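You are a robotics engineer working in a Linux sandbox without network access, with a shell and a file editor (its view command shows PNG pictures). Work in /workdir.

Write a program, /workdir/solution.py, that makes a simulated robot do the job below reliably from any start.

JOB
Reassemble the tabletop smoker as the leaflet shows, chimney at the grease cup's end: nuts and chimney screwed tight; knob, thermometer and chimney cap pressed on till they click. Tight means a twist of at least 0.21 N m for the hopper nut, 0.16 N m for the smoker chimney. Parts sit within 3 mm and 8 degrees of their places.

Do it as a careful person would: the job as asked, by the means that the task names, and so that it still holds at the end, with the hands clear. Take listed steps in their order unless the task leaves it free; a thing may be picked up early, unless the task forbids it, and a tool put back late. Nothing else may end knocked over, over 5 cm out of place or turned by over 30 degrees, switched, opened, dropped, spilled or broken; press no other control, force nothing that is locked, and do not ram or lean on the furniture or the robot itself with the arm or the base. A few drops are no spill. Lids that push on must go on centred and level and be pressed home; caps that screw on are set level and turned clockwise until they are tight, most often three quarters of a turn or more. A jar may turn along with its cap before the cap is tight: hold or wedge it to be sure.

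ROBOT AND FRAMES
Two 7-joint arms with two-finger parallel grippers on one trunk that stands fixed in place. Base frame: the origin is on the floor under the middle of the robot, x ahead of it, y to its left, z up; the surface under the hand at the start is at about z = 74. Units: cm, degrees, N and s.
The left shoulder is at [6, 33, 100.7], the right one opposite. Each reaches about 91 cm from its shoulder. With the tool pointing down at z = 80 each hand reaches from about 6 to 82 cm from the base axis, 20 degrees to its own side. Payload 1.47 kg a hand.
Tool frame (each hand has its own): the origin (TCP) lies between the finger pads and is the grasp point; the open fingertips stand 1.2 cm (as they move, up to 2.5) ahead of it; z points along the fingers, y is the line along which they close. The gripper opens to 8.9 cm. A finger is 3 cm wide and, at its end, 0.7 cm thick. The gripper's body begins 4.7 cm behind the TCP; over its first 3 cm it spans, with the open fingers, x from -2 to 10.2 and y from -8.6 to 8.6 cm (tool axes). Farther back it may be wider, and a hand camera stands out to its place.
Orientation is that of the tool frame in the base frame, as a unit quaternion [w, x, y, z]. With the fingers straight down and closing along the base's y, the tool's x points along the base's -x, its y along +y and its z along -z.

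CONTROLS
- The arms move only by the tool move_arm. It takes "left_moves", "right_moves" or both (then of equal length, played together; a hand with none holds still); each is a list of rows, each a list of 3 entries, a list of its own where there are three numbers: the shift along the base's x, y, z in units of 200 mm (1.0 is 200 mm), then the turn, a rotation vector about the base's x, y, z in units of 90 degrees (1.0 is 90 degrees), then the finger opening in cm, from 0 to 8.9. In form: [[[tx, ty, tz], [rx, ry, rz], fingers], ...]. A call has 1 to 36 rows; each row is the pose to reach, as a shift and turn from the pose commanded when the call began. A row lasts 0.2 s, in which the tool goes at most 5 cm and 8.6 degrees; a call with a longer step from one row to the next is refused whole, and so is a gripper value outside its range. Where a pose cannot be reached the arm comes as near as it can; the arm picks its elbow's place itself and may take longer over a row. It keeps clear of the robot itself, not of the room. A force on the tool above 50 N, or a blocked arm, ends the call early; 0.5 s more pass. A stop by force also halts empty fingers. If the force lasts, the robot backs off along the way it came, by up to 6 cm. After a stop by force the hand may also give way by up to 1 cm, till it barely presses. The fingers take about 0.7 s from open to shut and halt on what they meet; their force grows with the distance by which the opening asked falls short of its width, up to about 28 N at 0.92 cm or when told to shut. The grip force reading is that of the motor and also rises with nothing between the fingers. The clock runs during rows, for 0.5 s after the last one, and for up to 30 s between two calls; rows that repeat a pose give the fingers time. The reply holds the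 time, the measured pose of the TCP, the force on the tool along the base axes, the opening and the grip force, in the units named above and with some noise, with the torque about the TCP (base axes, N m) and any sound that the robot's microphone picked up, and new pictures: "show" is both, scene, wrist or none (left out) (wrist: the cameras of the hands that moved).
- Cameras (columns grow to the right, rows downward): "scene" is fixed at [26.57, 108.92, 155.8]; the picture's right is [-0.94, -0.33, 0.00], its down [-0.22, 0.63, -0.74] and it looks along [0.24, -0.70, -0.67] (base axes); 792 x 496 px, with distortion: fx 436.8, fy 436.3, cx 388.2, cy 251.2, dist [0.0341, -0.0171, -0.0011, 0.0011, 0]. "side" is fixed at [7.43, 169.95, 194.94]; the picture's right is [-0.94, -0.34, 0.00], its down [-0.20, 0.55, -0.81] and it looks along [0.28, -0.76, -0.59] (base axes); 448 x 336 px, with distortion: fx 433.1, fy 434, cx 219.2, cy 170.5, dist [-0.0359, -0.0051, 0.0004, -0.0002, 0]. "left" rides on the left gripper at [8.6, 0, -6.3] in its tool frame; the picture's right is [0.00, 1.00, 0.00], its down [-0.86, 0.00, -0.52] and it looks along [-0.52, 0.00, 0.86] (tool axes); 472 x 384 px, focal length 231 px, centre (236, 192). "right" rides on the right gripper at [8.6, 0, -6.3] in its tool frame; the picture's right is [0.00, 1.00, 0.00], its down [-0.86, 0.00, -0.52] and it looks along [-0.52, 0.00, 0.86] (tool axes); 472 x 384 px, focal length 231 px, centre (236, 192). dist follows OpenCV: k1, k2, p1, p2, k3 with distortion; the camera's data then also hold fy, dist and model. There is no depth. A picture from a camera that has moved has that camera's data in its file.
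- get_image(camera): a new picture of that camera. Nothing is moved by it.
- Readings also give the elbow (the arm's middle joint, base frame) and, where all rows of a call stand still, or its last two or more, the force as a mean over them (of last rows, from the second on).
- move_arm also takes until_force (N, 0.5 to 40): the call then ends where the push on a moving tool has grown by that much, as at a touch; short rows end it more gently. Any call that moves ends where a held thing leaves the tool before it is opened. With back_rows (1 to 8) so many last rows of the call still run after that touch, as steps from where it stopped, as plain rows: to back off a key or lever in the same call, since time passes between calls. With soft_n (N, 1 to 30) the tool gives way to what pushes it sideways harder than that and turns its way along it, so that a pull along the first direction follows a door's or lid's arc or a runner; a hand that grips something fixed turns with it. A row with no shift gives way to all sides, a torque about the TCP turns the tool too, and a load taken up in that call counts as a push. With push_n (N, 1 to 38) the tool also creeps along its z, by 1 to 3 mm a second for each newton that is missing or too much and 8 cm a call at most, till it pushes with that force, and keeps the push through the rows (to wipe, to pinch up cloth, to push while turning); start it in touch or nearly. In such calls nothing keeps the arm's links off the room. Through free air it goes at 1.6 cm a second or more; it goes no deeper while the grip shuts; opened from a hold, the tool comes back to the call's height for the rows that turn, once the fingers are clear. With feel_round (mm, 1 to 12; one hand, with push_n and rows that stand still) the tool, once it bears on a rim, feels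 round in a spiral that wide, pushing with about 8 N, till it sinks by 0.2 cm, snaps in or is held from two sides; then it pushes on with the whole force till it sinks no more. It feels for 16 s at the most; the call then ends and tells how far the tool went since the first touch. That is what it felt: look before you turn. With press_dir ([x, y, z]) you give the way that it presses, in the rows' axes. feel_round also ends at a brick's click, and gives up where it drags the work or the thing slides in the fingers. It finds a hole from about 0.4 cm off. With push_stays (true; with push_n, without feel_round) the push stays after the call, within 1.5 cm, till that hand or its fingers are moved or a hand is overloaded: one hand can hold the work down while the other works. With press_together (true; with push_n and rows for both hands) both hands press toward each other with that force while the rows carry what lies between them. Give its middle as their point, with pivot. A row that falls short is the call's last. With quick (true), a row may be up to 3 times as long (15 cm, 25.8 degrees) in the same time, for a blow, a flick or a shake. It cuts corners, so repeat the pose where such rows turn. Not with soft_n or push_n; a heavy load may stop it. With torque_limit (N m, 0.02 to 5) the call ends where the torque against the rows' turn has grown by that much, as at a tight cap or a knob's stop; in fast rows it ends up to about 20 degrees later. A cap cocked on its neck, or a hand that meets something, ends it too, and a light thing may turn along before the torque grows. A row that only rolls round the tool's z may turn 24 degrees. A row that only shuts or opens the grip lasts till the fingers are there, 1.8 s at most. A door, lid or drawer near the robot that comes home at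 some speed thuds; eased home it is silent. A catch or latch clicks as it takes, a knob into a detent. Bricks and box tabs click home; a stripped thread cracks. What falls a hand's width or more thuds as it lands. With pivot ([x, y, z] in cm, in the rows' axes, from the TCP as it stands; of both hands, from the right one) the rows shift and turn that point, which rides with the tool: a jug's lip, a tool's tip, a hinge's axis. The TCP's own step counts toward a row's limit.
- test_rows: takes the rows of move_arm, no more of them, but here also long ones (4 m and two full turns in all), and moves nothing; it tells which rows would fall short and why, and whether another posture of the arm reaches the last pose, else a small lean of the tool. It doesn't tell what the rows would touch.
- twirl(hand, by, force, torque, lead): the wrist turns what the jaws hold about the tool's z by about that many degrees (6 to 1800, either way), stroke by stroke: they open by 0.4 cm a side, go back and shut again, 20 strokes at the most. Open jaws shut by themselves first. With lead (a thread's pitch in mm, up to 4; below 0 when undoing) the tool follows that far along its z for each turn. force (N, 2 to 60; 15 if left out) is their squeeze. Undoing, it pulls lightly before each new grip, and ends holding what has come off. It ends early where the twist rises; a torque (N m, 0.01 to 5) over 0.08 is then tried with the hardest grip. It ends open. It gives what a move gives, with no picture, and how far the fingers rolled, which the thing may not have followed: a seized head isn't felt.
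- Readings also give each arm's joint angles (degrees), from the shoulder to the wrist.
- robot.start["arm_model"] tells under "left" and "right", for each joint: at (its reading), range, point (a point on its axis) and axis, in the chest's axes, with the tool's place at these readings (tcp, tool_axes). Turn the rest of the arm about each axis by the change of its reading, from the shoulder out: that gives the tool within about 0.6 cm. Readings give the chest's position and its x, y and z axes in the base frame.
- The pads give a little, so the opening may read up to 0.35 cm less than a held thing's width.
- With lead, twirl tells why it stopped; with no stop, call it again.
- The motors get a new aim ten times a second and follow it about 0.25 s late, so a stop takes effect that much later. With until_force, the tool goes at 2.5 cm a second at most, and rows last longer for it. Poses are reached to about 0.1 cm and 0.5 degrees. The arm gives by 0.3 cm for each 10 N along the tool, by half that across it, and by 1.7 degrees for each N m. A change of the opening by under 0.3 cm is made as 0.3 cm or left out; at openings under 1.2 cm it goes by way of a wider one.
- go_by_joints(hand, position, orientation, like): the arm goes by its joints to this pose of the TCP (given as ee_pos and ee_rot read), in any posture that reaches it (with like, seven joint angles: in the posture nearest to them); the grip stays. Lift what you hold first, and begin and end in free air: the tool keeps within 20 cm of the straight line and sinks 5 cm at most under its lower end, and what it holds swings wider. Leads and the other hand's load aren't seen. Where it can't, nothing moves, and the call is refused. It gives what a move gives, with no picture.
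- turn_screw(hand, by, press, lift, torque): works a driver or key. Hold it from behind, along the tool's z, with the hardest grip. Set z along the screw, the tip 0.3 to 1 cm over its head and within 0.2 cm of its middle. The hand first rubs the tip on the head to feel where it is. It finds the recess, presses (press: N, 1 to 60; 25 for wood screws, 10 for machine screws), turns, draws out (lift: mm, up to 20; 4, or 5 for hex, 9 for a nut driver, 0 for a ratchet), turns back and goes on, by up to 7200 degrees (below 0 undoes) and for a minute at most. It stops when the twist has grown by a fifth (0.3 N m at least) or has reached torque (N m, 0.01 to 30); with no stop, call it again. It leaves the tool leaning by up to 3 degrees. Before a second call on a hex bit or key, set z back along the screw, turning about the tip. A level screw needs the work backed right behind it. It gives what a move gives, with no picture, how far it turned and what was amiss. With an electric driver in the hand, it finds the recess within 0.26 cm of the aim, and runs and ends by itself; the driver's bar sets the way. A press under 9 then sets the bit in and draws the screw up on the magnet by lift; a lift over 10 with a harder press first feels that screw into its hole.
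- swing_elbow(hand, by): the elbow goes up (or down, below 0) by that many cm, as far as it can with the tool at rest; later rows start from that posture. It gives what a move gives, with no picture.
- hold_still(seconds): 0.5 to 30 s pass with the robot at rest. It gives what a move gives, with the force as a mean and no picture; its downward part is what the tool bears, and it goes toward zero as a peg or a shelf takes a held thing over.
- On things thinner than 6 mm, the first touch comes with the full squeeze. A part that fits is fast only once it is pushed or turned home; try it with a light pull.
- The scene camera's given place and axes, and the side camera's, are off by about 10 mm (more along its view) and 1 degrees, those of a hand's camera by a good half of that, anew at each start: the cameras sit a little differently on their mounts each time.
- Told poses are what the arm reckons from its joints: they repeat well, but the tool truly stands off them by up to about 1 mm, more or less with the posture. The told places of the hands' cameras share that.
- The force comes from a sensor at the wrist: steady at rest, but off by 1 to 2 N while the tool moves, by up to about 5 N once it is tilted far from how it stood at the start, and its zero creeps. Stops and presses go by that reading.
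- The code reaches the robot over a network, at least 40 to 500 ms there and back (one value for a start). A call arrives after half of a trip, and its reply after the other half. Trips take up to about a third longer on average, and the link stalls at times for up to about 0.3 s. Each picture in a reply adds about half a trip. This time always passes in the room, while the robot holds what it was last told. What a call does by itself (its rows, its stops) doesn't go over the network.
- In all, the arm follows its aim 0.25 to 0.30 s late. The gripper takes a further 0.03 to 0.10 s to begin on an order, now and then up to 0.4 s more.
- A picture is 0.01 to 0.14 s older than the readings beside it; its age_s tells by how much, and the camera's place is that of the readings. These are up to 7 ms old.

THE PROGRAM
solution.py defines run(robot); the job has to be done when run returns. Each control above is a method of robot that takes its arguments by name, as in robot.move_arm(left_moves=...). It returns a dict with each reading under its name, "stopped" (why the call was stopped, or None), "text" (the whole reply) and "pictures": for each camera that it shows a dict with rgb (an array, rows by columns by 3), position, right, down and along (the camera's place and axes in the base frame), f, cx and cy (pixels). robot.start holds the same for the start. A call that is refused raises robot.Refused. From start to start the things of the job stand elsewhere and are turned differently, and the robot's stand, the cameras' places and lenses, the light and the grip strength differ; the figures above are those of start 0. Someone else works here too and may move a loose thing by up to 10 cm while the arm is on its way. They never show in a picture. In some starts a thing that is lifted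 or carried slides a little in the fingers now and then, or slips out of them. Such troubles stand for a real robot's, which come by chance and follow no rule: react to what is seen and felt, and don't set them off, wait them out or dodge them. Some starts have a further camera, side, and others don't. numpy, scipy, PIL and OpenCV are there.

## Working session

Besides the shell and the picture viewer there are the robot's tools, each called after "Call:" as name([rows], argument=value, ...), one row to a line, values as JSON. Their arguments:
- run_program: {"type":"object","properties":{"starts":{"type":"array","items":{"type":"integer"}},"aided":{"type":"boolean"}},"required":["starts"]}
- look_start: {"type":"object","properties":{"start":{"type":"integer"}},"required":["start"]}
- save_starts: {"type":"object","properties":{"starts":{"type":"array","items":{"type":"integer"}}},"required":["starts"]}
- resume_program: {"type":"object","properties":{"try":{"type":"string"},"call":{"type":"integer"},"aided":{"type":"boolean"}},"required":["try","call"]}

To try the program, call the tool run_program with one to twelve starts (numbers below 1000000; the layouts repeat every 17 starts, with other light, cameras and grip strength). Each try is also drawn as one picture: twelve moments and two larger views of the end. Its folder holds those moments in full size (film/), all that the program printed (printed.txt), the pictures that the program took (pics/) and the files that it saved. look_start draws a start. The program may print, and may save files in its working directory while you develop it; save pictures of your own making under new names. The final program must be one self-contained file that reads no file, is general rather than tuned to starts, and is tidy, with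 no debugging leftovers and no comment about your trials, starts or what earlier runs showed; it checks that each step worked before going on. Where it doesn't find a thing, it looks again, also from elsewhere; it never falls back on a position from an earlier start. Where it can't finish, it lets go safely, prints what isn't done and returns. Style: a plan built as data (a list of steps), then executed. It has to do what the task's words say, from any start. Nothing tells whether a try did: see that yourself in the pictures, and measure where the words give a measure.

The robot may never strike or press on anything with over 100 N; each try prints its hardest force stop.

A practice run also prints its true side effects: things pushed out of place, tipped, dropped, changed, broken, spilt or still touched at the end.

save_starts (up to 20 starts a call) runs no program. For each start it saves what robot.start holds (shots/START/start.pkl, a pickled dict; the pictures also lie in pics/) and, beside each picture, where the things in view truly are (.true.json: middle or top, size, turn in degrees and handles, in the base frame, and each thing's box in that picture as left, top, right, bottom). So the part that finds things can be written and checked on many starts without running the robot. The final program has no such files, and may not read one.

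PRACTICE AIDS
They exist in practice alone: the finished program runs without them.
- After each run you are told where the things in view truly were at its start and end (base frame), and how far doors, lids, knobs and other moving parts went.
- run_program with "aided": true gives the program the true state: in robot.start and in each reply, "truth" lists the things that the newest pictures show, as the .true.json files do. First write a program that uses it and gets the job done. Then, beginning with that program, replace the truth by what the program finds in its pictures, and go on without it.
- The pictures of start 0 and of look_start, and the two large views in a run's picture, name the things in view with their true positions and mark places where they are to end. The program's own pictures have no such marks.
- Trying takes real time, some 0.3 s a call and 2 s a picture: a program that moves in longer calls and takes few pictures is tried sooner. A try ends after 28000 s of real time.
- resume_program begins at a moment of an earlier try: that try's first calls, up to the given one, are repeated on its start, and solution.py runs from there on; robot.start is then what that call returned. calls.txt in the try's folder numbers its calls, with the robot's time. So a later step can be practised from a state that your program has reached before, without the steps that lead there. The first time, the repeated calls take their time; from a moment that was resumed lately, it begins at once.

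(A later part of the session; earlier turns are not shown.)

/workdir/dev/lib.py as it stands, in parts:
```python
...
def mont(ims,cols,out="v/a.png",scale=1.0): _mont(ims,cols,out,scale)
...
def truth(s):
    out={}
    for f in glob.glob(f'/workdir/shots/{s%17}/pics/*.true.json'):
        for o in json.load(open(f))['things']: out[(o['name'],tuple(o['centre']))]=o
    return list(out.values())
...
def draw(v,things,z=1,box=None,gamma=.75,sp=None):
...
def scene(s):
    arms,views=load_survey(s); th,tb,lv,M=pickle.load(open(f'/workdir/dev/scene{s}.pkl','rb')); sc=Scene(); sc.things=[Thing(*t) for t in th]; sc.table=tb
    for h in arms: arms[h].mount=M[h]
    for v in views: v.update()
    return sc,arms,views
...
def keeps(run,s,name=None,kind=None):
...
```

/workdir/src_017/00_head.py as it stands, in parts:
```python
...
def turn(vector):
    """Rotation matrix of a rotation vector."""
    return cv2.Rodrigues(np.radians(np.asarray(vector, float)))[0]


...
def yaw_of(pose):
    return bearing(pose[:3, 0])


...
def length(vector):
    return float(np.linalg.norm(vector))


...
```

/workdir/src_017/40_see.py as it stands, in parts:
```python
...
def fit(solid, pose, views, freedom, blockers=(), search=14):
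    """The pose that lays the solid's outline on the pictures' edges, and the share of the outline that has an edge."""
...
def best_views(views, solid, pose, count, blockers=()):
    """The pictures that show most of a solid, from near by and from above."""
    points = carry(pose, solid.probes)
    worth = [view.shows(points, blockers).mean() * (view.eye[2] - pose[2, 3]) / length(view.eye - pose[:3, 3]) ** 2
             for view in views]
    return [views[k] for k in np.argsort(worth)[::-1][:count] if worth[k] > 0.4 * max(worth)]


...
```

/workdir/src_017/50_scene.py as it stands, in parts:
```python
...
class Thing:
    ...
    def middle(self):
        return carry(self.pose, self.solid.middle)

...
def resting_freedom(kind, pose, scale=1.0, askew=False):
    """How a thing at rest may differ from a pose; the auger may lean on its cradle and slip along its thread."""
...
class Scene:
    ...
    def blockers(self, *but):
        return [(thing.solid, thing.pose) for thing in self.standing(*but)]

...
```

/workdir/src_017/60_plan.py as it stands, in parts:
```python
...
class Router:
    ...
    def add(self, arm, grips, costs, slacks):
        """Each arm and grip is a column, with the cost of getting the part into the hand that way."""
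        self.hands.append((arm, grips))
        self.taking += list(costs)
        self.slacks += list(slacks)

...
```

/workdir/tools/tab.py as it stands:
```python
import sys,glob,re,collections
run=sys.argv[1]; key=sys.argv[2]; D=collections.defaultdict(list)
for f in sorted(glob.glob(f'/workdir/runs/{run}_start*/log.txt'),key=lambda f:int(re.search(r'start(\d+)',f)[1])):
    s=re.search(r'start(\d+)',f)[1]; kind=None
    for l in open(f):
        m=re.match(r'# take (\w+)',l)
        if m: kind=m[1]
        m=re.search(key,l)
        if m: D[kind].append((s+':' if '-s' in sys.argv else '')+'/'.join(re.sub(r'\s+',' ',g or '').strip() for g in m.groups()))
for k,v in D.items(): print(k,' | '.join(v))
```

```bash
cd /workdir; grep -n -B7 -A3 'TROUBLE the hood slipped' runs/017_start34/log.txt | cut -c1-520; ls runs/017_start34; python tools/tab.py 017 '# take hood (.*)' -s
```

```text
741-541 [2391] move_arm {'left_moves': 15, 'until_force': 7} time_s: 1191.0 | ee_pos: [86.94, 59.28, 85.09] | wrist_force: [0.5, -1.1, 0.2] | wrist_torque: [0.11, 0.1, 0.13] | opening: 2.95 | gripper_force: 0.1 | joint angles: [-13.4, 70.1, -9.7, 42.9, 6.7, 29.4, 47.6]
742-542 [2393] move_arm {'left_moves': 1} time_s: 1192.3 | ee_pos: [86.94, 59.27, 85.1] | wrist_force: [1.0, -0.8, 0.5] | mean force: [0.93, -0.77, 0.25] | wrist_torque: [-0.05, 0.22, 0.16] | opening: 1.39 | gripper_force: 27.8 | joint angles: [-13.3, 70.2, -9.9, 42.6, 6.7, 29.7, 47.9]
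743-543 [2396] move_arm {'left_moves': 2, 'show': 'wrist'} time_s: 1193.5 | ee_pos: [86.94, 59.27, 85.1] | wrist_force: [1.4, -1.0, 0.5] | mean force: [1.47, -0.92, 0.38] | wrist_torque: [0.0, 0.26, 0.23] | opening: 1.39 | gripper_force: 27.8 | joint angles: [-13.3, 70.2, -9.9, 42.6, 6.7, 29.7, 48.1]
744-# gap 1.39 of 1.36 force [ 1.47 -0.92  0.38]
745-544 [2400] move_arm {'left_moves': 5, 'until_force': 15} time_s: 1195.6 | ee_pos: [86.9, 59.32, 87.09] | wrist_force: [0.6, -1.0, -7.0] | wrist_torque: [0.09, 0.15, 0.13] | opening: 1.39 | gripper_force: 27.9 | joint angles: [-13.3, 68.4, -9.9, 42.7, 6.6, 31.6, 47.7]
746-545 [2411] move_arm {'left_moves': 28, 'quick': False} time_s: 1202.0 | ee_pos: [58.97, 25.52, 104.97] | wrist_force: [0.6, -0.6, -7.1] | wrist_torque: [0.33, -0.05, -0.13] | opening: 1.37 | gripper_force: 28.1 | joint angles: [-24.0, 36.2, 31.2, 62.2, 14.9, 106.5, -76.1]
747-546 [2414] move_arm {'left_moves': 2, 'show': 'wrist'} time_s: 1202.8 | ee_pos: [58.99, 25.42, 105.08] | wrist_force: [0.3, -1.1, 0.0] | mean force: [0.72, -1.03, -0.83] | wrist_torque: [0.14, -0.02, -0.09] | opening: 0.0 | gripper_force: 22.9 | joint angles: [-24.0, 36.4, 31.3, 61.9, 15.2, 106.6, -76.0] | stopped in row 1 (left hand): the held thing left the tool; the commanded pose is now the measured one
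748:# TROUBLE the hood slipped out of the fingers
749-547 [2418] move_arm {'left_moves': 6} time_s: 1204.8 | ee_pos: [58.95, 25.38, 111.04] | wrist_force: [0.5, -1.0, -0.1] | wrist_torque: [0.11, 0.01, -0.11] | opening: 0.0 | gripper_force: 23.4 | joint angles: [-20.2, 41.3, 31.8, 43.9, 15.0, 118.0, -69.8]
750-548 [2421] move_arm {'left_moves': 7, 'quick': True} time_s: 1207.1 | ee_pos: [50.39, 22.04, 102.73] | wrist_force: [0.6, -1.0, 0.2] | wrist_torque: [0.11, 0.07, 0.09] | opening: 8.88 | gripper_force: 0.1 | joint angles: [-23.8, -29.0, 33.8, 141.0, 35.9, 36.7, -33.2]
751-549 [2424] move_arm {'left_moves': 2, 'show': 'wrist'} time_s: 1208.3 | ee_pos: [50.34, 22.02, 102.69] | wrist_force: [0.5, -1.1, 0.0] | mean force: [0.47, -0.99, 0.11] | wrist_torque: [0.14, 0.07, 0.1] | opening: 8.88 | gripper_force: 0.1 | joint angles: [-23.8, -29.1, 33.8, 141.1, 35.9, 36.7, -33.3]
calls.txt
film
film.png
log.pkl
log.txt
pics
printed.txt
solution.py
hood 34:left tilt 38 cost 12.5 | 36:left tilt 58 cost 19.1 | 37:left tilt 47 cost 15.9 | 37:left tilt 0 cost 2.6 | 39:left tilt 8 cost 5.2 | 40:left tilt 11 cost 6.9 | 41:left tilt 14 cost 7.5 | 42:left tilt 20 cost 10.0 | 45:left tilt 21 cost 9.3 | 45:left tilt 0 cost 2.0 | 46:left tilt 46 cost 15.6 | 47:left tilt 11 cost 6.6 | 49:left tilt 20 cost 9.1 | 50:left tilt 31 cost 12.6
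```

```bash
cd /workdir; grep -h 'TROUBLE.*slipped' runs/01[2-7]_start*/log.txt | sort | uniq -c; for f in runs/01[2-7]_start*/log.txt; do n=$(grep -c 'TROUBLE.*slipped' $f); t=$(grep -c '^# gap' $f); echo -n "$(echo $f | sed 's/runs.//;s/.log.txt//;s/_start/:/') $n/$t; "; done
```

```text
      1 # TROUBLE the auger slipped out of the fingers
      1 # TROUBLE the chimney slipped out of the fingers
      1 # TROUBLE the cover slipped out of the fingers
      1 # TROUBLE the cup slipped out of the fingers
      1 # TROUBLE the fan slipped out of the fingers
      1 # TROUBLE the hood slipped out of the fingers
      1 # TROUBLE the knob slipped out of the fingers
      1 # TROUBLE the motor slipped out of the fingers
      1 # TROUBLE the nut slipped out of the fingers
      1 # TROUBLE the pan slipped out of the fingers
      1 # TROUBLE the pot slipped out of the fingers
012:0 0/19; 012:1 0/30; 012:10 0/21; 012:4 0/17; 012:5 0/16; 012:9 0/26; 013:10 0/0; 014:34 0/10; 014:36 0/6; 014:37 1/6; 014:39 0/10; 014:40 0/5; 014:41 0/8; 014:42 0/7; 014:45 2/26; 014:46 0/6; 014:47 1/12; 014:49 1/6; 014:50 0/10; 017:34 1/19; 017:36 0/22; 017:37 1/25; 017:39 0/20; 017:40 0/22; 017:41 0/21; 017:42 0/22; 017:45 1/24; 017:46 0/23; 017:47 2/22; 017:49 1/23; 017:50 0/20; 
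```

```bash
cd /workdir; for s in 42 45 49; do echo == $s; grep '^#' runs/017_start$s/log.txt | awk '/take baffle/{p=1} /take thermometer/{if(p)exit} p' | grep -v OTHERS | cut -c1-170; done; cat runs/017_start45/printed.txt | cut -c1-300
```

```text
== 42
# take baffle left tilt 0 cost 0.3
# REFINE baffle score 0.50 moved [-0.04  0.04 -0.06] at [39.05 44.09 77.08] tilt 0
# gap 0.39 of 0.39 force [0.37 0.48 0.23]
# SLIDE baffle 0 [ 0.06  0.09 -0.15] [-0.   0.1 -0. ] 0.53 [[0.0, -0.08, -0.09, -0.24, -0.26, -0.34], [0.0, -0.03, 0.09, -0.22, -0.31, -0.38]]
# HOST smoker edges 0.60 [-0.01 -0.   -0.03] tilt 0
# SEAT baffle short 0.01 [ 0.4  0.8 -3. ]
# CHECK baffle 0.59 [-0.01 -0.07  0.  ] [0.  0.  0.3]
# take pan left tilt 0 cost 0.7
# REFINE pan score 0.45 moved [-0.17  0.35 -0.02] at [57.58 50.69 74.91] tilt 0
# gap 0.39 of 0.39 force [ 0.    0.78 -0.32]
# SLIDE pan 3 [-0.01  0.    0.89] [-0. -0. -0.] 0.36 [[0.0, 0.01, 0.03, 0.08, 0.08, 0.08], [0.0, 0.02, 0.03, 0.07, 0.07, 0.05]]
# HOST smoker edges 0.37 [-0.2   0.    0.01] tilt 0
# SEAT pan short -0.69 [ 0.8  0.  -4.2]
# CHECK pan 0.41 [-0.03  0.28  0.  ] [0.  0.  0.2]
# take grate right tilt 14 cost 2.7
# REFINE grate score 0.73 moved [-0.02 -0.05  0.05] at [ 77.57 -26.74  75.26] tilt 0
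# gap 0.39 of 0.39 force [-0.58 -0.72  1.01]
# SLIDE grate 0 [ 0.06 -0.01 -0.01] [ 0. -0. -0.] 0.73 
# HOST smoker edges 0.63 [ 0.33 -0.01 -0.01] tilt 14
# SEAT grate short 0.13 [-0.9 -1.  -2.2]
# CHECK grate 0.63 [-0.13  0.05  0.  ] [ 0.   0.  -0.2]
# take grate right tilt 40 cost 6.0
# REFINE grate score 0.77 moved [-0.   -0.03  0.02] at [ 80.1  -45.98  75.22] tilt 0
# gap 0.39 of 0.39 force [-0.27 -0.17  2.03]
# SLIDE grate 0 [-0.05 -0.03 -0.03] [-0. -0. -0.] 0.75 
# HOST smoker edges 0.72 [-0.04 -0.01  0.  ] tilt 40
# SEAT grate short 0.15 [ 0.5 -0.8 -1.7]
# CHECK grate 0.65 [-0.01  0.06  0.  ] [ 0.   0.  -0.2]
# take hood left tilt 20 cost 10.0
# REFINE hood score 0.57 moved [ 0.04 -0.03 -0.09] at [84.15 49.87 79.5 ] tilt 0
# gap 1.40 of 1.36 force [ 0.32  0.64 -0.46]
# SLIDE hood 0 [ 0.07 -0.04  0.04] [ 0.1  0.2 -0.1] 0.62 
# HOST smoker edges 0.00 [0. 0. 0.] tilt 20
# SEAT hood short -0.03 [ 0.1  0.4 -5. ]
# CHECK hood 0.61 [-0.08  0.07  0.  ] [0. 0. 0.]
== 45
# take baffle left tilt 0 cost 0.6
# REFINE baffle score 0.58 moved [-0.06  0.09 -0.02] at [36.81 39.57 77.2 ] tilt 0
# gap 0.40 of 0.39 force [-1.38 -0.35  1.7 ]
# SLIDE baffle 0 [0.01 0.13 0.02] [-0.   0.2 -0. ] 0.61 
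# HOST smoker edges 0.65 [ 0.    0.01 -0.02] tilt 0
# SEAT baffle short -0.04 [-0.7 -0.3 -1.6]
# CHECK baffle 0.74 [-0.06 -0.08  0.  ] [ 0.   0.  -0.1]
# take pan left tilt 0 cost 0.6
# REFINE pan score 0.60 moved [0.01 0.09 0.02] at [57.92 43.22 75.03] tilt 0
# gap 0.40 of 0.39 force [-0.48 -0.35  1.02]
# SLIDE pan 0 [-0.   -0.   -0.01] [ 0.   0.2 -0. ] 0.48 
# HOST smoker edges 0.00 [0. 0. 0.] tilt 0
# SEAT pan short 0.01 [-0.9 -0.4 -1.8]
# CHECK pan 0.60 [-0.13 -0.24  0.  ] [ 0.   0.  -0.4]
# take grate right tilt 25 cost 4.2
# REFINE grate score 0.69 moved [ 0.55 -0.01  0.03] at [ 81.25 -51.12  75.32] tilt 0
# gap 0.40 of 0.39 force [-0.05  0.04 -0.2 ]
# SLIDE grate 0 [-0.13  0.    0.26] [ 0.   0.8 -0. ] 0.77 
# HOST smoker edges 0.66 [-0.01 -0.01 -0.03] tilt 25
# SEAT grate short 1.92 [-0.1 -0.5 -3.9]
# SLIDE grate 0 [ 0.02  0.01 -0.  ] [-0.  -0.3 -0. ] 0.72 
# SEARCH grate look_again short 2.00 [-0.02  0.03]
# TOUCH [0.18 0.  ] 1.79
# TOUCH [0.   0.18] 1.71
# TOUCH [-0.18  0.  ] 1.37
# TOUCH [-0.   -0.18] 0.86
# TOUCH [0.25 0.25] 0.97
# TOUCH [0.   0.35] 0.71
# TOUCH [-0.25  0.25] 0.44
# SEARCH grate touch_about short 0.44 [-0.25  0.17]
# CHECK grate 0.38 [-0.17  0.3   0.  ] [0.  0.  0.2]
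# take grate right tilt 20 cost 3.3
# REFINE grate score 0.78 moved [0.   0.04 0.03] at [ 74.76 -34.78  75.32] tilt 0
# gap 0.40 of 0.39 force [ 0.01 -0.09  0.  ]
# SLIDE grate 0 [0.04 0.04 0.03] [ 0. -0. -0.] 0.73 
# HOST smoker edges 0.54 [-0.   -0.01 -0.01] tilt 20
# SEAT grate short 2.24 [ 0.   0.4 -3.6]
# SLIDE grate 0 [0.01 0.11 0.03] [ 0.  -0.6 -0. ] 0.62 
# SEARCH grate look_again short 2.24 [-0.    0.07]
# TOUCH [0.18 0.  ] 2.21
# TOUCH [0.   0.18] 0.16
# SEARCH grate touch_about short 0.16 [0.07 0.13]
# CHECK grate 0.66 [0.04 0.1  0.  ] [0. 0. 0.]
# take hood left tilt 21 cost 9.3
# REFINE hood score 0.68 moved [ 0.06 -0.01 -0.06] at [83.43 50.48 79.62] tilt 0
# gap 1.36 of 1.36 force [-0.55  0.8   1.63]
# SLIDE hood 0 [ 0.01  0.03 -0.05] [ 0.4 -0.  -0.1] 0.69 
# HOST smoker edges 0.00 [0. 0. 0.] tilt 21
# SEAT hood short 1.20 [-0.5  0.6 -4.3]
# SLIDE hood 0 [ 0.01 -0.01 -0.04] [ 0.  -0.  -0.1] 0.71 
# SEARCH hood look_again short 1.22 [-0.06 -0.05]
# TOUCH [0.18 0.  ] 1.21
# TOUCH [0.   0.18] 1.21
# TOUCH [-0.18  0.  ] 1.18
# TOUCH [-0.   -0.18] 1.10
# TOUCH [0.25 0.25] 0.99
# TOUCH [0.   0.35] 1.04
# TOUCH [-0.25  0.25] 1.08
# TOUCH [-0.35  0.  ] 0.64
# TOUCH [-0.25 -0.25] 0.60
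# TOUCH [-0.   -0.35] 0.76
# TOUCH [ 0.25 -0.25] 0.71
# TOUCH [ 0.35 -0.  ] 0.71
# SEARCH hood touch_about short 0.71 [0.39 0.09]
# TOUCH [0. 0.] 0.75
# SEARCH hood feel_round short 0.42 [-1.18 -0.16]
# SLIDE hood 0 [ 0.06  0.02 -0.02] [-2.4 -0.2 -0.5] 0.72 
# HOST smoker edges 0.00 [0. 0. 0.] tilt 21
# SEAT hood short 0.42 [-2.3  0.9 -4.1]
# SLIDE hood 0 [0.03 0.01 0.  ] [-1.8 -0.  -0.2] 0.75 
# SEARCH hood look_again short 0.42 [-0.09 -0.04]
# TOUCH [0.18 0.  ] 0.56
# TOUCH [0.   0.18] 0.48
# TOUCH [-0.18  0.  ] 0.43
# TOUCH [-0.   -0.18] 0.47
# TOUCH [0.25 0.25] 0.57
# TOUCH [0.   0.35] 0.56
# TOUCH [-0.25  0.25] 0.47
# TOUCH [-0.35  0.  ] 0.47
# TOUCH [-0.25 -0.25] 0.74
# TOUCH [-0.   -0.35] 0.86
# TOUCH [ 0.25 -0.25] 0.72
# TOUCH [ 0.35 -0.  ] 0.45
# SEARCH hood touch_about short 0.45 [0.45 0.03]
# TOUCH [0. 0.] 0.45
# SEARCH hood feel_round short 0.44 [0.09 0.17]
# TROUBLE the hood does not go into its place
# SLIDE hood 0 [ 0.03 -0.04  0.01] [4.  2.7 0.7] 0.76 
# DOWN hood short -0.01 tilt 19 [70. 45.]
# take hood left tilt 0 cost 2.0
# REFINE hood score 0.68 moved [-0.02  0.02 -0.04] at [69.98 45.02 79.63] tilt 0
# gap 1.36 of 1.36 force [-1.03 -0.07  1.13]
# SLIDE hood 0 [0.1  0.05 0.06] [0.2 0.3 0. ] 0.68 
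# HOST smoker edges 0.00 [0. 0. 0.] tilt 0
# SEAT hood short 0.22 [-0.3 -1.2 -4.3]
# CHECK hood 0.52 [-0.08 -0.01  0.  ] [0.  0.  0.1]
== 49
# take baffle left tilt 0 cost 1.1
# REFINE baffle score 0.63 moved [ 0.01  0.06 -0.07] at [39.38 48.9  77.06] tilt 0
# gap 0.40 of 0.39 force [-0.45 -0.12  0.74]
# SLIDE baffle 0 [-0.02 -0.1   0.14] [-0.  -0.3  0. ] 0.44 
# HOST smoker edges 0.64 [-0.03  0.01 -0.01] tilt 0
# SEAT baffle short -0.01 [-0.3 -0.1 -2.3]
# CHECK baffle 0.76 [0.07 0.05 0.  ] [0.  0.  0.2]
# take pan left tilt 0 cost 0.5
# REFINE pan score 0.59 moved [0.   0.28 0.01] at [59.1  55.11 74.94] tilt 0
# gap 0.40 of 0.39 force [-1.32  0.17  0.63]
# SLIDE pan 0 [-0.05  0.01  0.06] [-0.  -0.1  0. ] 0.52 
# HOST smoker edges 0.00 [0. 0. 0.] tilt 0
# SEAT pan short -0.04 [-0.5 -0.1 -1.8]
# CHECK pan 0.64 [0.11 0.08 0.  ] [ 0.  0. -0.]
# take grate right tilt 0 cost 1.1
# REFINE grate score 0.65 moved [ 0.02 -0.01  0.08] at [ 72.71 -36.99  75.28] tilt 0
# gap 0.40 of 0.39 force [ 0.27 -0.1   1.22]
# SLIDE grate 0 [-0.02  0.02 -0.02] [-0. -0.  0.] 0.71 
# HOST smoker edges 0.66 [ 0.06  0.01 -0.  ] tilt 0
# SEAT grate short 0.10 [ 0.1  0.  -1.3]
# CHECK grate 0.67 [-0.07  0.03  0.  ] [ 0.   0.  -0.1]
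# take grate right tilt 20 cost 2.6
# REFINE grate score 0.69 moved [0.01 0.01 0.08] at [ 76.07 -55.33  75.28] tilt 0
# gap 0.40 of 0.39 force [0.42 0.2  0.96]
# SLIDE grate 0 [ 0.07 -0.   -0.02] [ 0.  -0.1  0. ] 0.75 
# HOST smoker edges 0.69 [-0.04 -0.01 -0.  ] tilt 20
# SEAT grate short 0.09 [ 0.1 -0.1 -2.1]
# CHECK grate 0.64 [-0.03  0.03  0.  ] [ 0.  0. -0.]
# take hood left tilt 20 cost 9.1
# REFINE hood score 0.69 moved [-0.01 -0.04 -0.04] at [84.5  42.48 79.54] tilt 0
# gap 1.40 of 1.36 force [-0.95 -0.48  0.12]
# SLIDE hood 0 [-0.01  0.   -0.03] [-0.1  0.1  0. ] 0.73 
# HOST smoker edges 0.00 [0. 0. 0.] tilt 20
# SEAT hood short 0.01 [-1.1 -0.6 -5.7]
# CHECK hood 0.74 [0.11 0.05 0.  ] [0.  0.  0.3]
Trying again: the fingers met something on their way down to the thermometer.
Trying again: the motor slipped out of the fingers.
Trying again: the hood does not go into its place.
The smoker is assembled.
real 3389 cpu 111
```

```bash
cd /workdir; export OMP_NUM_THREADS=1 OPENBLAS_NUM_THREADS=1; cat > dev/t1.py <<'E'
from dev.lib import *
import os,re,collections
D=collections.defaultdict(list)
for s in (34,36,37,39,40,41,42,45,46,47,49,50):
    T=truth(s); seen=set()
    for l in open(f'runs/017_start{s}/log.txt'):
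        m=re.match(r'# REFINE (\w+) score (\S+) moved \[(.*)\] at \[(.*)\]',l)
        if not m or float(m[2])<.3: continue
        p=np.array(m[4].split(),float); c=[o for o in T if KIND[o['name']]==m[1]]
        if not c: continue
        o=min(c,key=lambda o:length(p[:2]-o['centre'][:2])); e=p[:2]-o['centre'][:2]
        if length(e)<1.5 and tuple(o['centre']) not in seen:
            seen.add(tuple(o['centre'])); e=turn([0,0,-o['yaw']])[:2,:2]@e
            D[m[1]].append('%d:%.2f,%.2f'%(s,*e) if length(e)>.13 else '.')
for k,v in D.items(): print(k,' '.join(v))
print([ (o['name'],o['size']) for o in truth(45)])
E
python -m dev.t1
```

```text
knob 34:-0.14,-0.03 . 37:0.03,0.13 . 40:0.07,-0.13 . . . . . 49:-0.10,0.14 .
fan . . . . . . . . . 47:0.11,-0.10 .
motor . 36:0.12,0.10 . . . 41:0.19,0.06 42:-0.00,0.14 . . . .
auger . 36:-0.10,0.09 37:-0.15,-0.05 39:-0.14,0.07 . . . . . . . .
hopper . . . . . . . . . 47:0.10,0.11 . .
nut . . . . . . . . . . . .
guard . . . . . . . . . 47:-0.02,0.17 . .
cover 34:-0.08,0.12 . . . . . . . . . . .
cup 34:0.00,-0.16 . . . . . . . . . .
pot . . . . . . . . . 47:-0.13,-0.05 .
plate . . . . . 41:-0.09,0.10 . . . . .
baffle . . . . . 41:0.14,0.05 . . . . . .
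pan . 36:-0.17,-0.04 . . 40:-0.17,0.03 . 42:-0.40,-0.06 . 46:-0.13,-0.04 . 49:-0.31,0.10
grate . . 36:-0.12,0.09 . . . . . . . . . . . 45:0.00,0.55 . . . 47:-0.05,0.17 47:-0.05,0.13 . . 50:0.11,-0.14 .
hood 34:-0.09,-0.11 36:0.06,-0.15 . . . . . . . . . .
[('pellet auger', [9.9, 2.5, 2.5]), ('auger motor', [4.6, 5.0, 4.6]), ('draft fan', [5.6, 2.0, 5.6]), ('small pellet hopper', [11.0, 21.6, 9.1]), ('hopper guard', [9.4, 7.4, 2.4]), ('hopper cover', [11.2, 9.2, 3.1]), ('fire pot', [5.6, 5.6, 3.6]), ('burn plate', [4.9, 4.9, 4.0]), ('heat baffle', [12.0, 10.0, 6.3]), ('small drip pan', [25.3, 15.6, 1.9]), ('half grate', [12.6, 17.5, 2.4]), ('half grate', [12.6, 17.5, 2.4]), ('grease cup', [4.4, 4.4, 4.8]), ('smoker hood', [26.6, 18.6, 10.9]), ('control knob', [3.0, 3.0, 1.8]), ('hopper nut', [2.9, 2.9, 1.5])]
```

```bash
cd /workdir; export OMP_NUM_THREADS=1 OPENBLAS_NUM_THREADS=1; cat > dev/t1.py <<'E'
from dev.lib import *
ims=[]
for s,kind in ((42,'pan'),(49,'pan'),(45,'grate')):
    K=keeps('017',s,'take',kind)[0]; t=K.thing
    o=min([o for o in truth(s) if KIND[o['name']]==kind],key=lambda o:length(t.middle[:2]-o['centre'][:2]))
    print(s,t.pose[:3,3],o['centre'],yaw_of(t.pose),o['yaw'])
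    for v in K.views: ims.append(draw(v,[(t.solid,t.pose)],1.5,sp=0.8))
    b=K.scene.blockers(t)
    for search in (0,14):
        p,e=fit(t.solid,t.pose,K.views,resting_freedom(kind,t.pose,1),b,search); print(search,(p[:3,3]-t.pose[:3,3]).round(2),round(e,2),[round(fit(t.solid,p,[v],resting_freedom(kind,t.pose,.01),b,0)[1],2) for v in K.views])
    print(len(best_views(K.views,t.solid,t.pose,3,b)))
mont(ims,2)
E
python -m dev.t1
```

```text
42 [57.74413495 50.34402322 74.00926393] [57.7, 50.3, 74.9] 97.77877344037584 -82.0
0 [-0.12  0.11  0.  ] 0.48 [0.51, 0.46]
14 [-0.17  0.35  0.  ] 0.47 [0.5, 0.45]
2
49 [59.10059427 54.83214222 74.0000407 ] [59.0, 54.8, 74.9] 89.54887964041218 -90.0
0 [-0.    0.15  0.  ] 0.64 [0.65, 0.63]
14 [-0.    0.26  0.  ] 0.61 [0.61, 0.61]
2
45 [ 80.69943828 -51.11869176  74.09267999] [80.7, -51.1, 75.2] 88.39613592546698 -92.0
0 [0.01 0.01 0.  ] 0.79 [0.8, 0.78]
14 [0.01 0.01 0.  ] 0.79 [0.8, 0.78]
2
```

View /workdir/v/a.png

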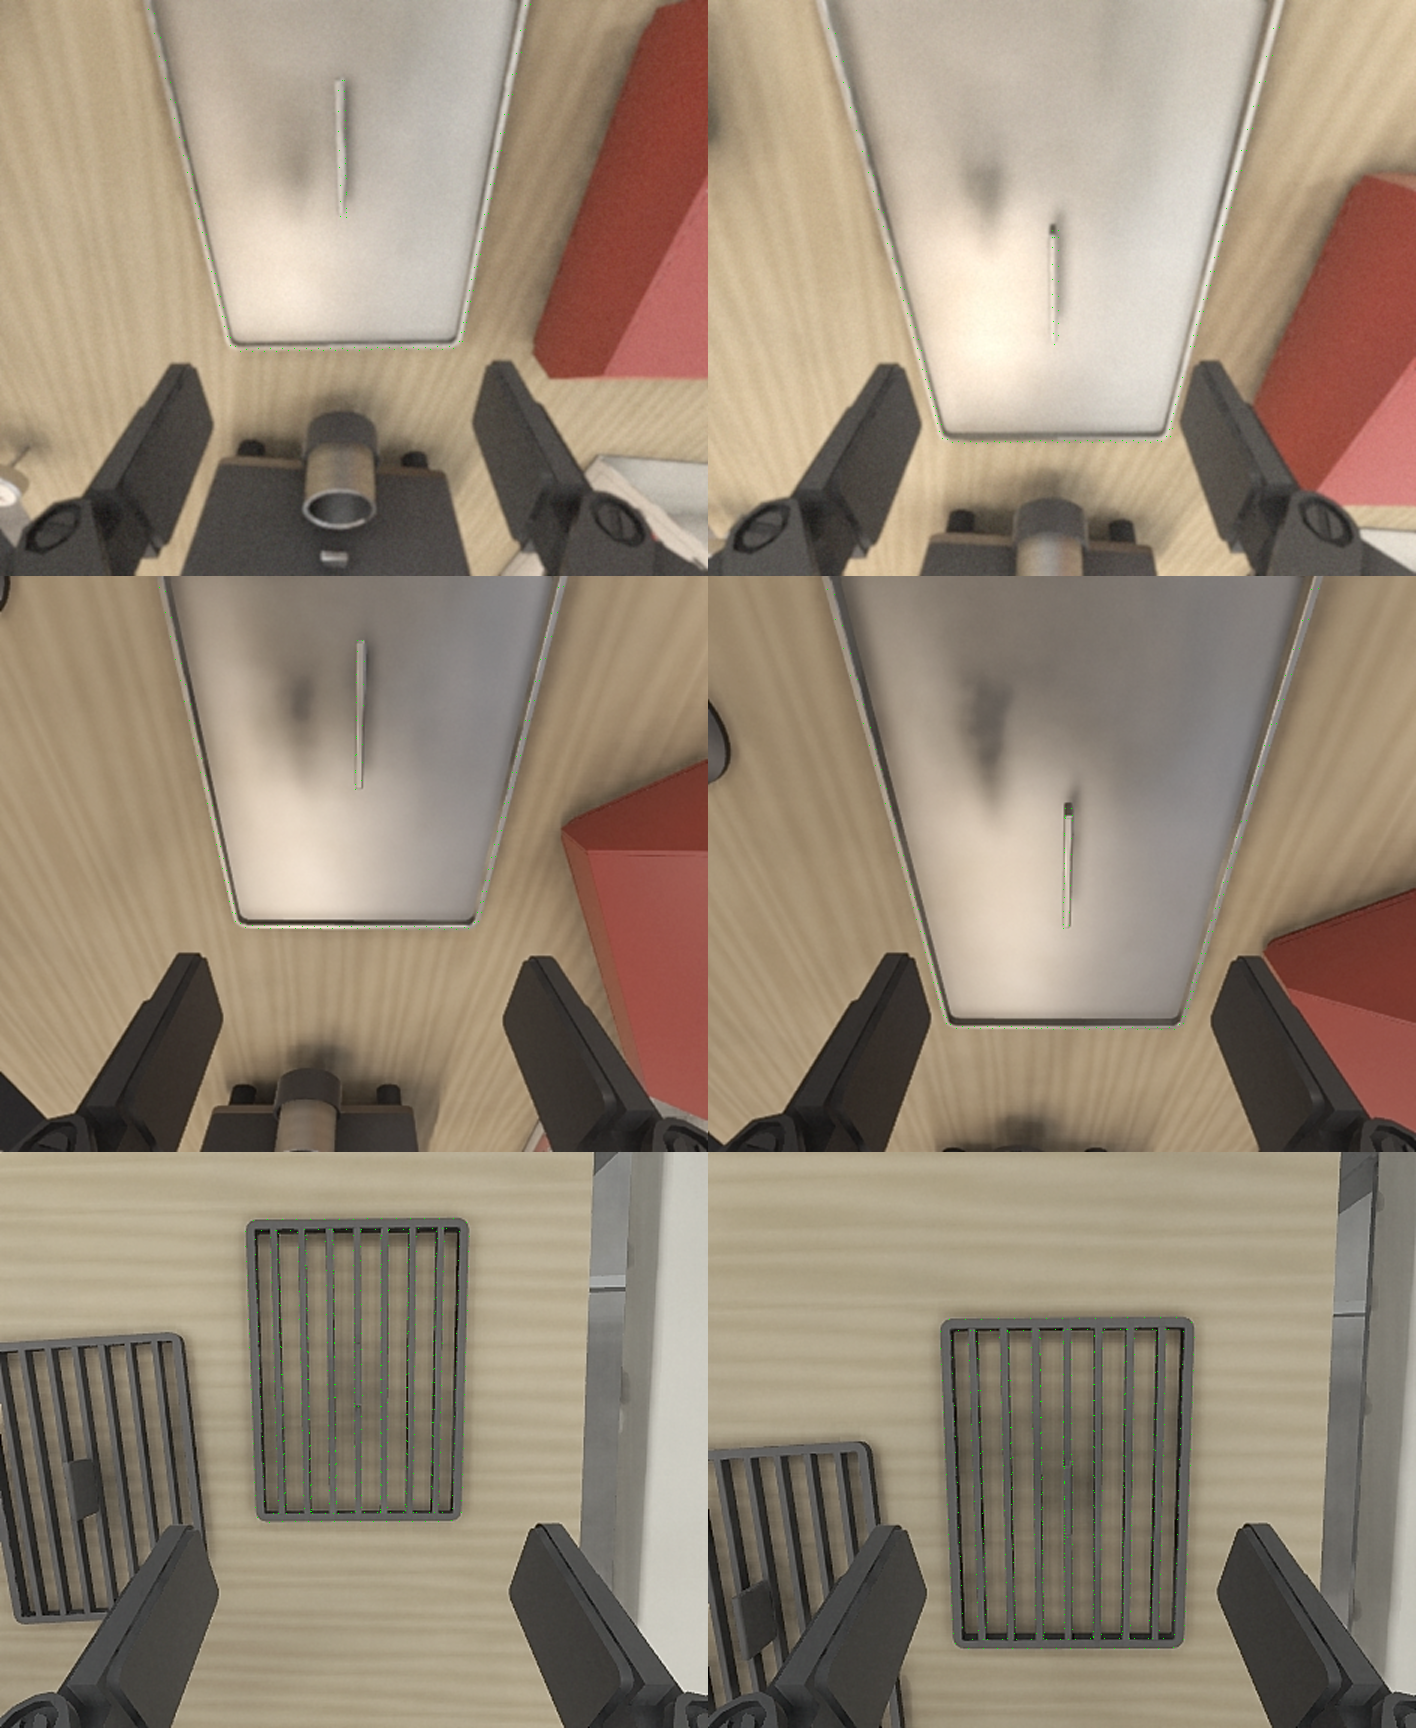

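```bash
cd /workdir; grep -n -B1 -A8 'SCREW chimney' runs/017_start46/log.txt | head -12 | cut -c1-420; grep -B14 'SCREW chimney' runs/017_start46/log.txt | head -14 | cut -c1-620 | sed 's/| joint angles: [^|]*//'
```

```text
922-674 [2971] move_arm {'left_moves': 4} time_s: 1442.2 | ee_pos: [70.89, 27.73, 101.95] | wrist_force: [0.5, 1.0, -1.0] | wrist_torque: [0.1, 0.01, 0.01] | opening: 4.35 | gripper_force: 0.7 | joint angles: [-2.9, 41.3, 15.1, 50.3, -9.7, 89.3, -1.5]
923:# SCREW chimney left span 170 tilt 0 high 0.26
924-675 [2975] move_arm {'left_moves': 1} time_s: 1443.2 | ee_pos: [70.9, 27.68, 103.03] | wrist_force: [0.2, -0.3, -0.2] | wrist_torque: [0.03, 0.04, 0.01] | opening: 4.31 | gripper_force: 0.4 | joint angles: [-2.4, 42.3, 15.0, 46.7, -9.8, 91.7, -1.8]
925-676 [2979] move_arm {'left_moves': 10, 'quick': True} time_s: 1446.1 | ee_pos: [69.82, 27.77, 105.42] | wrist_force: [-0.1, -0.3, -0.3] | wrist_torque: [0.02, 0.0, 0.01] | opening: 5.21 | gripper_force: 0.0 | joint angles: [4.5, 39.6, -0.5, 46.4, 1.4, 93.8, 94.0]
926-677 [2981] move_arm {'left_moves': 5} time_s: 1447.7 | ee_pos: [71.0, 27.7, 104.86] | wrist_force: [0.2, -0.5, -0.2] | mean force: [0.15, -0.5, -0.24] | wrist_torque: [0.06, 0.03, 0.01] | opening: 4.31 | gripper_force: 0.1 | joint angles: [4.4, 45.0, -0.5, 38.2, 1.4, 96.6, 94.0]
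927-678 [2985] move_arm {'left_moves': 12, 'until_force': 7} time_s: 1450.8 | ee_pos: [71.01, 27.72, 99.52] | wrist_force: [0.0, -0.1, -0.4] | wrist_torque: [0.0, 0.0, 0.01] | opening: 4.31 | gripper_force: 0.0 | joint angles: [4.7, 39.4, -0.8, 56.5, 1.5, 83.8, 93.7]
928-# TROUBLE the fingers met something on their way down to the chimney
929-679 [2988] move_arm {'left_moves': 6} time_s: 1452.7 | ee_pos: [71.09, 27.69, 105.45] | wrist_force: [0.2, 0.0, -0.4] | wrist_torque: [-0.03, 0.03, 0.01] | opening: 4.31 | gripper_force: 0.0 | joint angles: [4.5, 47.3, -0.9, 33.0, 1.7, 99.4, 94.0]
930:# SCREW chimney left span 170 tilt 0 high 0.26
931-680 [2990] move_arm {'left_moves': 1, 'quick': True} time_s: 1454.2 | ee_pos: [69.82, 27.79, 105.45] | wrist_force: [0.2, -0.4, -0.7] | wrist_torque: [0.03, 0.03, 0.01] | opening: 5.21 | gripper_force: 0.0 | joint angles: [4.7, 39.5, -1.0, 46.6, 1.7, 93.7, 93.9]
932-681 [2992] move_arm {'left_moves': 5} time_s: 1456.0 | ee_pos: [71.04, 27.73, 104.87] | wrist_force: [0.1, -0.5, -0.3] | mean force: [0.12, -0.51, -0.21] | wrist_torque: [0.06, 0.01, 0.02] | opening: 4.31 | gripper_force: 0.1 | joint angles: [4.6, 45.3, -1.0, 37.6, 1.7, 96.9, 93.9]
933-682 [2996] move_arm {'left_moves': 12, 'until_force': 7} time_s: 1459.0 | ee_pos: [71.0, 27.72, 99.55] | wrist_force: [0.1, -0.1, -0.3] | wrist_torque: [0.0, 0.02, 0.02] | opening: 4.31 | gripper_force: 0.2 | joint angles: [4.9, 39.4, -1.2, 56.6, 1.8, 83.8, 93.6]
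666 [2849] move_arm {'left_moves': 4} time_s: 1412.2 | ee_pos: [71.21, 28.2, 102.29] | wrist_force: [0.0, -0.2, -1.3] | mean force: [-0.04, -0.34, -1.27] | wrist_torque: [0.02, 0.01, 0.01] | opening: 3.59 | gripper_force: 27.6 
667 [2850] move_arm {'left_moves': 1, 'until_force': 7} time_s: 1413.1 | ee_pos: [71.21, 28.2, 102.29] | wrist_force: [0.1, -0.4, -1.5] | mean force: [-0.01, -0.32, -1.28] | wrist_torque: [0.04, 0.02, 0.01] | opening: 3.59 | gripper_force: 28.5 
668 [2859] move_arm {'left_moves': 24, 'until_force': 4} time_s: 1416.5 | ee_pos: [71.2, 28.17, 100.98] | wrist_force: [0.2, -0.3, -1.2] | wrist_torque: [0.04, 0.02, 0.01] | opening: 3.59 | gripper_force: 27.3 | stopped in row 13 (left hand): the force on the tool changed by as much as was asked; the commanded pose now lies on the row's line, as far along as the tool got
# SEAT chimney short 1.17 [ 0.2 -0.3 -1.2]
669 [2864] move_arm {'left_moves': 2, 'show': 'wrist'} time_s: 1417.5 | ee_pos: [71.2, 28.17, 101.01] | wrist_force: [0.1, -0.3, -1.1] | mean force: [0.05, -0.41, -1.17] | wrist_torque: [0.04, 0.03, 0.02] | opening: 3.59 | gripper_force: 28.1 
# SLIDE chimney 0 [ 0.04 -0.01 -0.03] [0. 0. 0.] 0.63 
# SEARCH chimney look_again short 1.20 [-0.04  0.01]
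670 [2868] move_arm {'left_moves': 3} time_s: 1419.2 | ee_pos: [71.18, 28.2, 101.35] | wrist_force: [0.0, -0.4, -1.5] | wrist_torque: [0.04, 0.0, 0.01] | opening: 3.59 | gripper_force: 27.3 
671 [2874] move_arm {'left_moves': 18, 'until_force': 4} time_s: 1421.2 | ee_pos: [71.2, 28.23, 101.17] | wrist_force: [0.0, -0.5, -0.8] | wrist_torque: [0.07, 0.0, 0.0] | opening: 3.59 | gripper_force: 27.9 | stopped in row 7 (left hand): the force on the tool changed by as much as was asked; the commanded pose now lies on the row's line, as far along as the tool got
# TOUCH [0. 0.] 1.36
672 [2960] move_arm {'left_moves': 2, 'push_n': 8, 'feel_round': 3.5, 'press_dir': [0, 0, -1]} time_s: 1439.0 | ee_pos: [71.41, 28.06, 100.07] | wrist_force: [12.6, 2.6, 4.3] | mean force: [0.48, -0.15, 6.35] | wrist_torque: [0.02, -0.18, -0.03] | opening: 3.59 | gripper_force: 27.5 | the left tool went since the first touch: [0.23, -0.16, -0.45]
# SEARCH chimney feel_round short 0.26 [ 0.31 -0.14]
673 [2966] move_arm {'left_moves': 2} time_s: 1440.8 | ee_pos: [71.41, 28.06, 100.06] | wrist_force: [0.3, -0.1, -0.2] | mean force: [0.45, -0.21, -0.03] | wrist_torque: [0.0, 0.04, 0.02] | opening: 4.31 | gripper_force: 0.1 
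674 [2971] move_arm {'left_moves': 4} time_s: 1442.2 | ee_pos: [70.89, 27.73, 101.95] | wrist_force: [0.5, 1.0, -1.0] | wrist_torque: [0.1, 0.01, 0.01] | opening: 4.35 | gripper_force: 0.7 
```

```bash
cd /workdir; for s in 47 42 45 36; do echo == $s; grep '^#' runs/017_start$s/log.txt | awk '/take thermometer/{p=1} /^# take / && !/thermometer/{p=0} p' | grep -v OTHERS | cut -c1-220 | head -22; done
```

```text
== 47
# take thermometer left tilt 14 cost 5.3
# REFINE thermometer score 0.40 moved [ 0.02 -0.01  0.02] at [65.36 19.02 75.95] tilt 0
# gap 2.88 of 4.20 force [ 0.5   0.23 -0.05]
# TROUBLE the fingers did not close on the thermometer
# FIND thermometer [(0.5, array([65.4, 10.3, 77.9]), 180, False), (0.52, array([65.7,  9.6, 71.5]), 14, True), (0.53, array([65.4, 10.2, 77.7]), 178, True)]
# FIND thermometer [(0.5, array([65.4, 10.4, 77.9]), 180, False), (0.49, array([66.3, 10.7, 71.6]), 18, True), (0.5, array([65.4, 10.4, 77.7]), 179, True)]
# FIND thermometer [(0.48, array([65.4, 10.4, 77.9]), 180, False), (0.5, array([66.2, 10. , 71.6]), 15, True), (0.48, array([65.4, 10.4, 77.8]), 179, True)]
# FIND thermometer [(0.48, array([65.4, 10.4, 77.9]), 180, False), (0.5, array([65.3, 10.2, 71.5]), 3, True), (0.49, array([65.5, 10.4, 77.8]), 179, True)]
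# FIND thermometer [(0.47, array([65.4, 10.4, 77.9]), 180, False), (0.48, array([66.2, 10. , 71.7]), 16, True), (0.47, array([65.4, 10.4, 77.8]), 180, True)]
# FIND thermometer [(0.47, array([65.4, 10.4, 77.9]), 180, False), (0.4, array([86.5, 25.6, 93.7]), 83, True), (0.48, array([65.4, 10.4, 77.8]), 180, True)]
# FIND thermometer [(0.46, array([65.4, 10.3, 77.9]), 180, False), (0.47, array([66.2, 10.2, 71.6]), 15, True), (0.48, array([65.4, 10.4, 77.8]), 179, True)]
# FIND thermometer [(0.46, array([65.4, 10.3, 77.9]), 180, False), (0.46, array([66.3, 10.2, 71.7]), 16, True), (0.47, array([65.4, 10.4, 77.8]), 179, True)]
# TROUBLE no arm gets a hold of the thermometer
# FIND thermometer [(0.46, array([65.4, 10.3, 77.9]), 180, False), (0.44, array([66.2, 10.2, 71.6]), 15, True), (0.46, array([65.4, 10.3, 77.8]), 179, True)]
# FIND thermometer [(0.46, array([65.4, 10.3, 77.9]), 180, False), (0.42, array([66.3, 10.3, 71.7]), 17, True), (0.46, array([65.4, 10.3, 77.8]), 179, True)]
# FIND thermometer [(0.45, array([65.4, 10.4, 77.9]), 180, False), (0.47, array([66.3, 10.2, 71.6]), 15, True), (0.46, array([65.4, 10.4, 77.8]), 179, True)]
# FIND thermometer [(0.45, array([65.4, 10.4, 77.9]), 180, False), (0.47, array([66.3, 10.2, 71.7]), 15, True), (0.46, array([65.4, 10.4, 77.8]), 179, True)]
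# FIND thermometer [(0.44, array([65.4, 10.4, 77.9]), 180, False), (0.48, array([66.2, 10. , 71.7]), 17, True), (0.47, array([65.6, 10.4, 77.8]), 177, True)]
# FIND thermometer [(0.44, array([65.4, 10.4, 77.9]), 180, False), (0.47, array([65.3, 10.2, 71.5]), 3, True), (0.47, array([65.6, 10.4, 77.8]), 177, True)]
# FIND thermometer [(0.46, array([65.4, 10.4, 77.9]), 180, False), (0.5, array([66.2, 10. , 71.7]), 16, True), (0.49, array([65.5, 10.6, 77.8]), 176, True)]
# FIND thermometer [(0.46, array([65.4, 10.4, 77.9]), 180, False), (0.35, array([86. , 25.3, 94. ]), 66, True), (0.48, array([65.5, 10.6, 77.8]), 176, True)]
# FIND thermometer [(0.45, array([65.4, 10.4, 77.9]), 180, False), (0.48, array([66.2, 10.2, 71.6]), 16, True), (0.46, array([65.4, 10.4, 77.8]), 180, True)]
== 42
# take thermometer left tilt 2 cost 5.7
# REFINE thermometer score 0.34 moved [-0.06 -0.05 -0.  ] at [75.06 14.36 75.95] tilt 0
# TROUBLE the fingers met something on their way down to the thermometer
# FIND thermometer [(0.37, array([75.1, 14.4, 74. ]), 0, False), (0.41, array([75.5, 14.5, 74. ]), 7, True), (0.41, array([75.4, 14.5, 73.9]), 5, True)]
# FIND thermometer [(0.37, array([75.1, 14.4, 74. ]), 0, False), (0.38, array([75.6, 14. , 80. ]), 169, True), (0.41, array([75.4, 14.5, 73.9]), 6, True)]
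# take thermometer left tilt 4 cost 6.7
# REFINE thermometer score 0.34 moved [-0.01 -0.04 -0.02] at [75.11 14.33 75.92] tilt 0
# gap 4.16 of 4.20 force [-0.25  0.16 -0.09]
# SLIDE thermometer 0 [-0.04  0.04 -0.04] [ 0. -0.  0.] 0.55 
# DOWN thermometer short -0.03 tilt 4 [34. 23.]
# take thermometer left tilt 0 cost 0.7
# REFINE thermometer score 0.36 moved [-0.03  0.06 -0.01] at [33.97 23.06 75.94] tilt 0
# gap 4.21 of 4.20 force [ 0.76  0.23 -0.41]
# SLIDE thermometer 0 [-0.01  0.04  0.06] [-0. -0.  0.] 0.57 
# HOST hood edges 0.63 [-0.   -0.11 -0.03] tilt 0
# SEAT thermometer short 2.30 [ 1.4  0.8 -0.2]
# SLIDE thermometer 0 [0.02 0.04 0.02] [-0. -0. -0.] 0.66 
# SEARCH thermometer look_again short 2.37 [0.05 0.  ]
# TOUCH [0. 0.] 2.21
# SEARCH thermometer feel_round short 0.93 [0.   0.06]
# PRESS thermometer 30 True 0.74
== 45
# take thermometer left tilt 14 cost 5.0
# REFINE thermometer score 0.46 moved [ 0.04  0.08 -0.  ] at [77.9   4.55 76.03] tilt 0
# TROUBLE the fingers met something on their way down to the thermometer
# FIND thermometer [(0.42, array([78. ,  4.6, 74. ]), 0, False), (0.49, array([78.1,  4.6, 74.1]), 3, True), (0.49, array([78. ,  4.6, 74.1]), 3, True)]
# FIND thermometer [(0.42, array([78. ,  4.6, 74. ]), 0, False), (0.5, array([78. ,  4.5, 74.1]), 3, True), (0.5, array([78.1,  4.6, 74.1]), 3, True)]
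# take thermometer left tilt 14 cost 7.1
# REFINE thermometer score 0.43 moved [-0.06  0.04 -0.01] at [77.91  4.6  75.93] tilt 0
# gap 4.20 of 4.20 force [-0.63  0.56  0.41]
# SLIDE thermometer 0 [-0.01  0.01  0.05] [-0. -0.  0.] 0.81 
# DOWN thermometer short -0.13 tilt 14 [46. 31.]
# take thermometer left tilt 0 cost 1.1
# REFINE thermometer score 0.41 moved [ 0.1  -0.01 -0.02] at [46.1  30.99 76.01] tilt 0
# gap 4.16 of 4.20 force [-1.17 -0.73  0.78]
# SLIDE thermometer 0 [0.03 0.04 0.05] [-0. -0. -0.] 0.66 
# HOST hood edges 0.56 [-0.01 -0.06  0.03] tilt 1
# SEAT thermometer short 2.10 [ 0.1 -0.7 -1.3]
# PRESS thermometer 30 True 0.83
== 36
# take thermometer left tilt 14 cost 13.4
# REFINE thermometer score 0.46 moved [-0.07 -0.07 -0.  ] at [80.89 18.63 76.02] tilt 0
# gap 4.20 of 4.20 force [-0.14 -0.11 -0.06]
# SLIDE thermometer 0 [-0.05  0.02  0.16] [ 0. -0. -0.] 0.58 
# DOWN thermometer short 0.07 tilt 14 [40. 27.]
# take thermometer left tilt 0 cost 1.2
# REFINE thermometer score 0.09 moved [-0.14  1.59 -0.  ] at [39.86 28.59 76.02] tilt 0
# TROUBLE the thermometer is not where it was
# FIND thermometer [(0.42, array([39.2, 27.2, 74.2]), 57, False), (0.26, array([38.6, 33.5, 76.5]), 105, True), (0.44, array([39.2, 27.2, 74.3]), 58, True)]
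# FIND thermometer [(0.42, array([39.2, 27.2, 74.2]), 57, False), (0.32, array([38.7, 32.7, 74.3]), 66, True), (0.44, array([39.2, 27.2, 74.3]), 58, True)]
# take thermometer left tilt 5 cost 4.3
# REFINE thermometer score 0.41 moved [ 0.02  0.05 -0.05] at [39.15 28.86 75.25] tilt 57
# gap 4.12 of 4.20 force [ 0.08  0.61 -0.51]
# SLIDE thermometer 0 [-0.07 -0.05 -0.05] [-0. -0. -0.] 0.81 
# HOST hood edges 0.75 [-0.05  0.05 -0.01] tilt 52
# SEAT thermometer short 2.12 [-0.9 -0.3  0. ]
# PRESS thermometer 30 True 0.58
```

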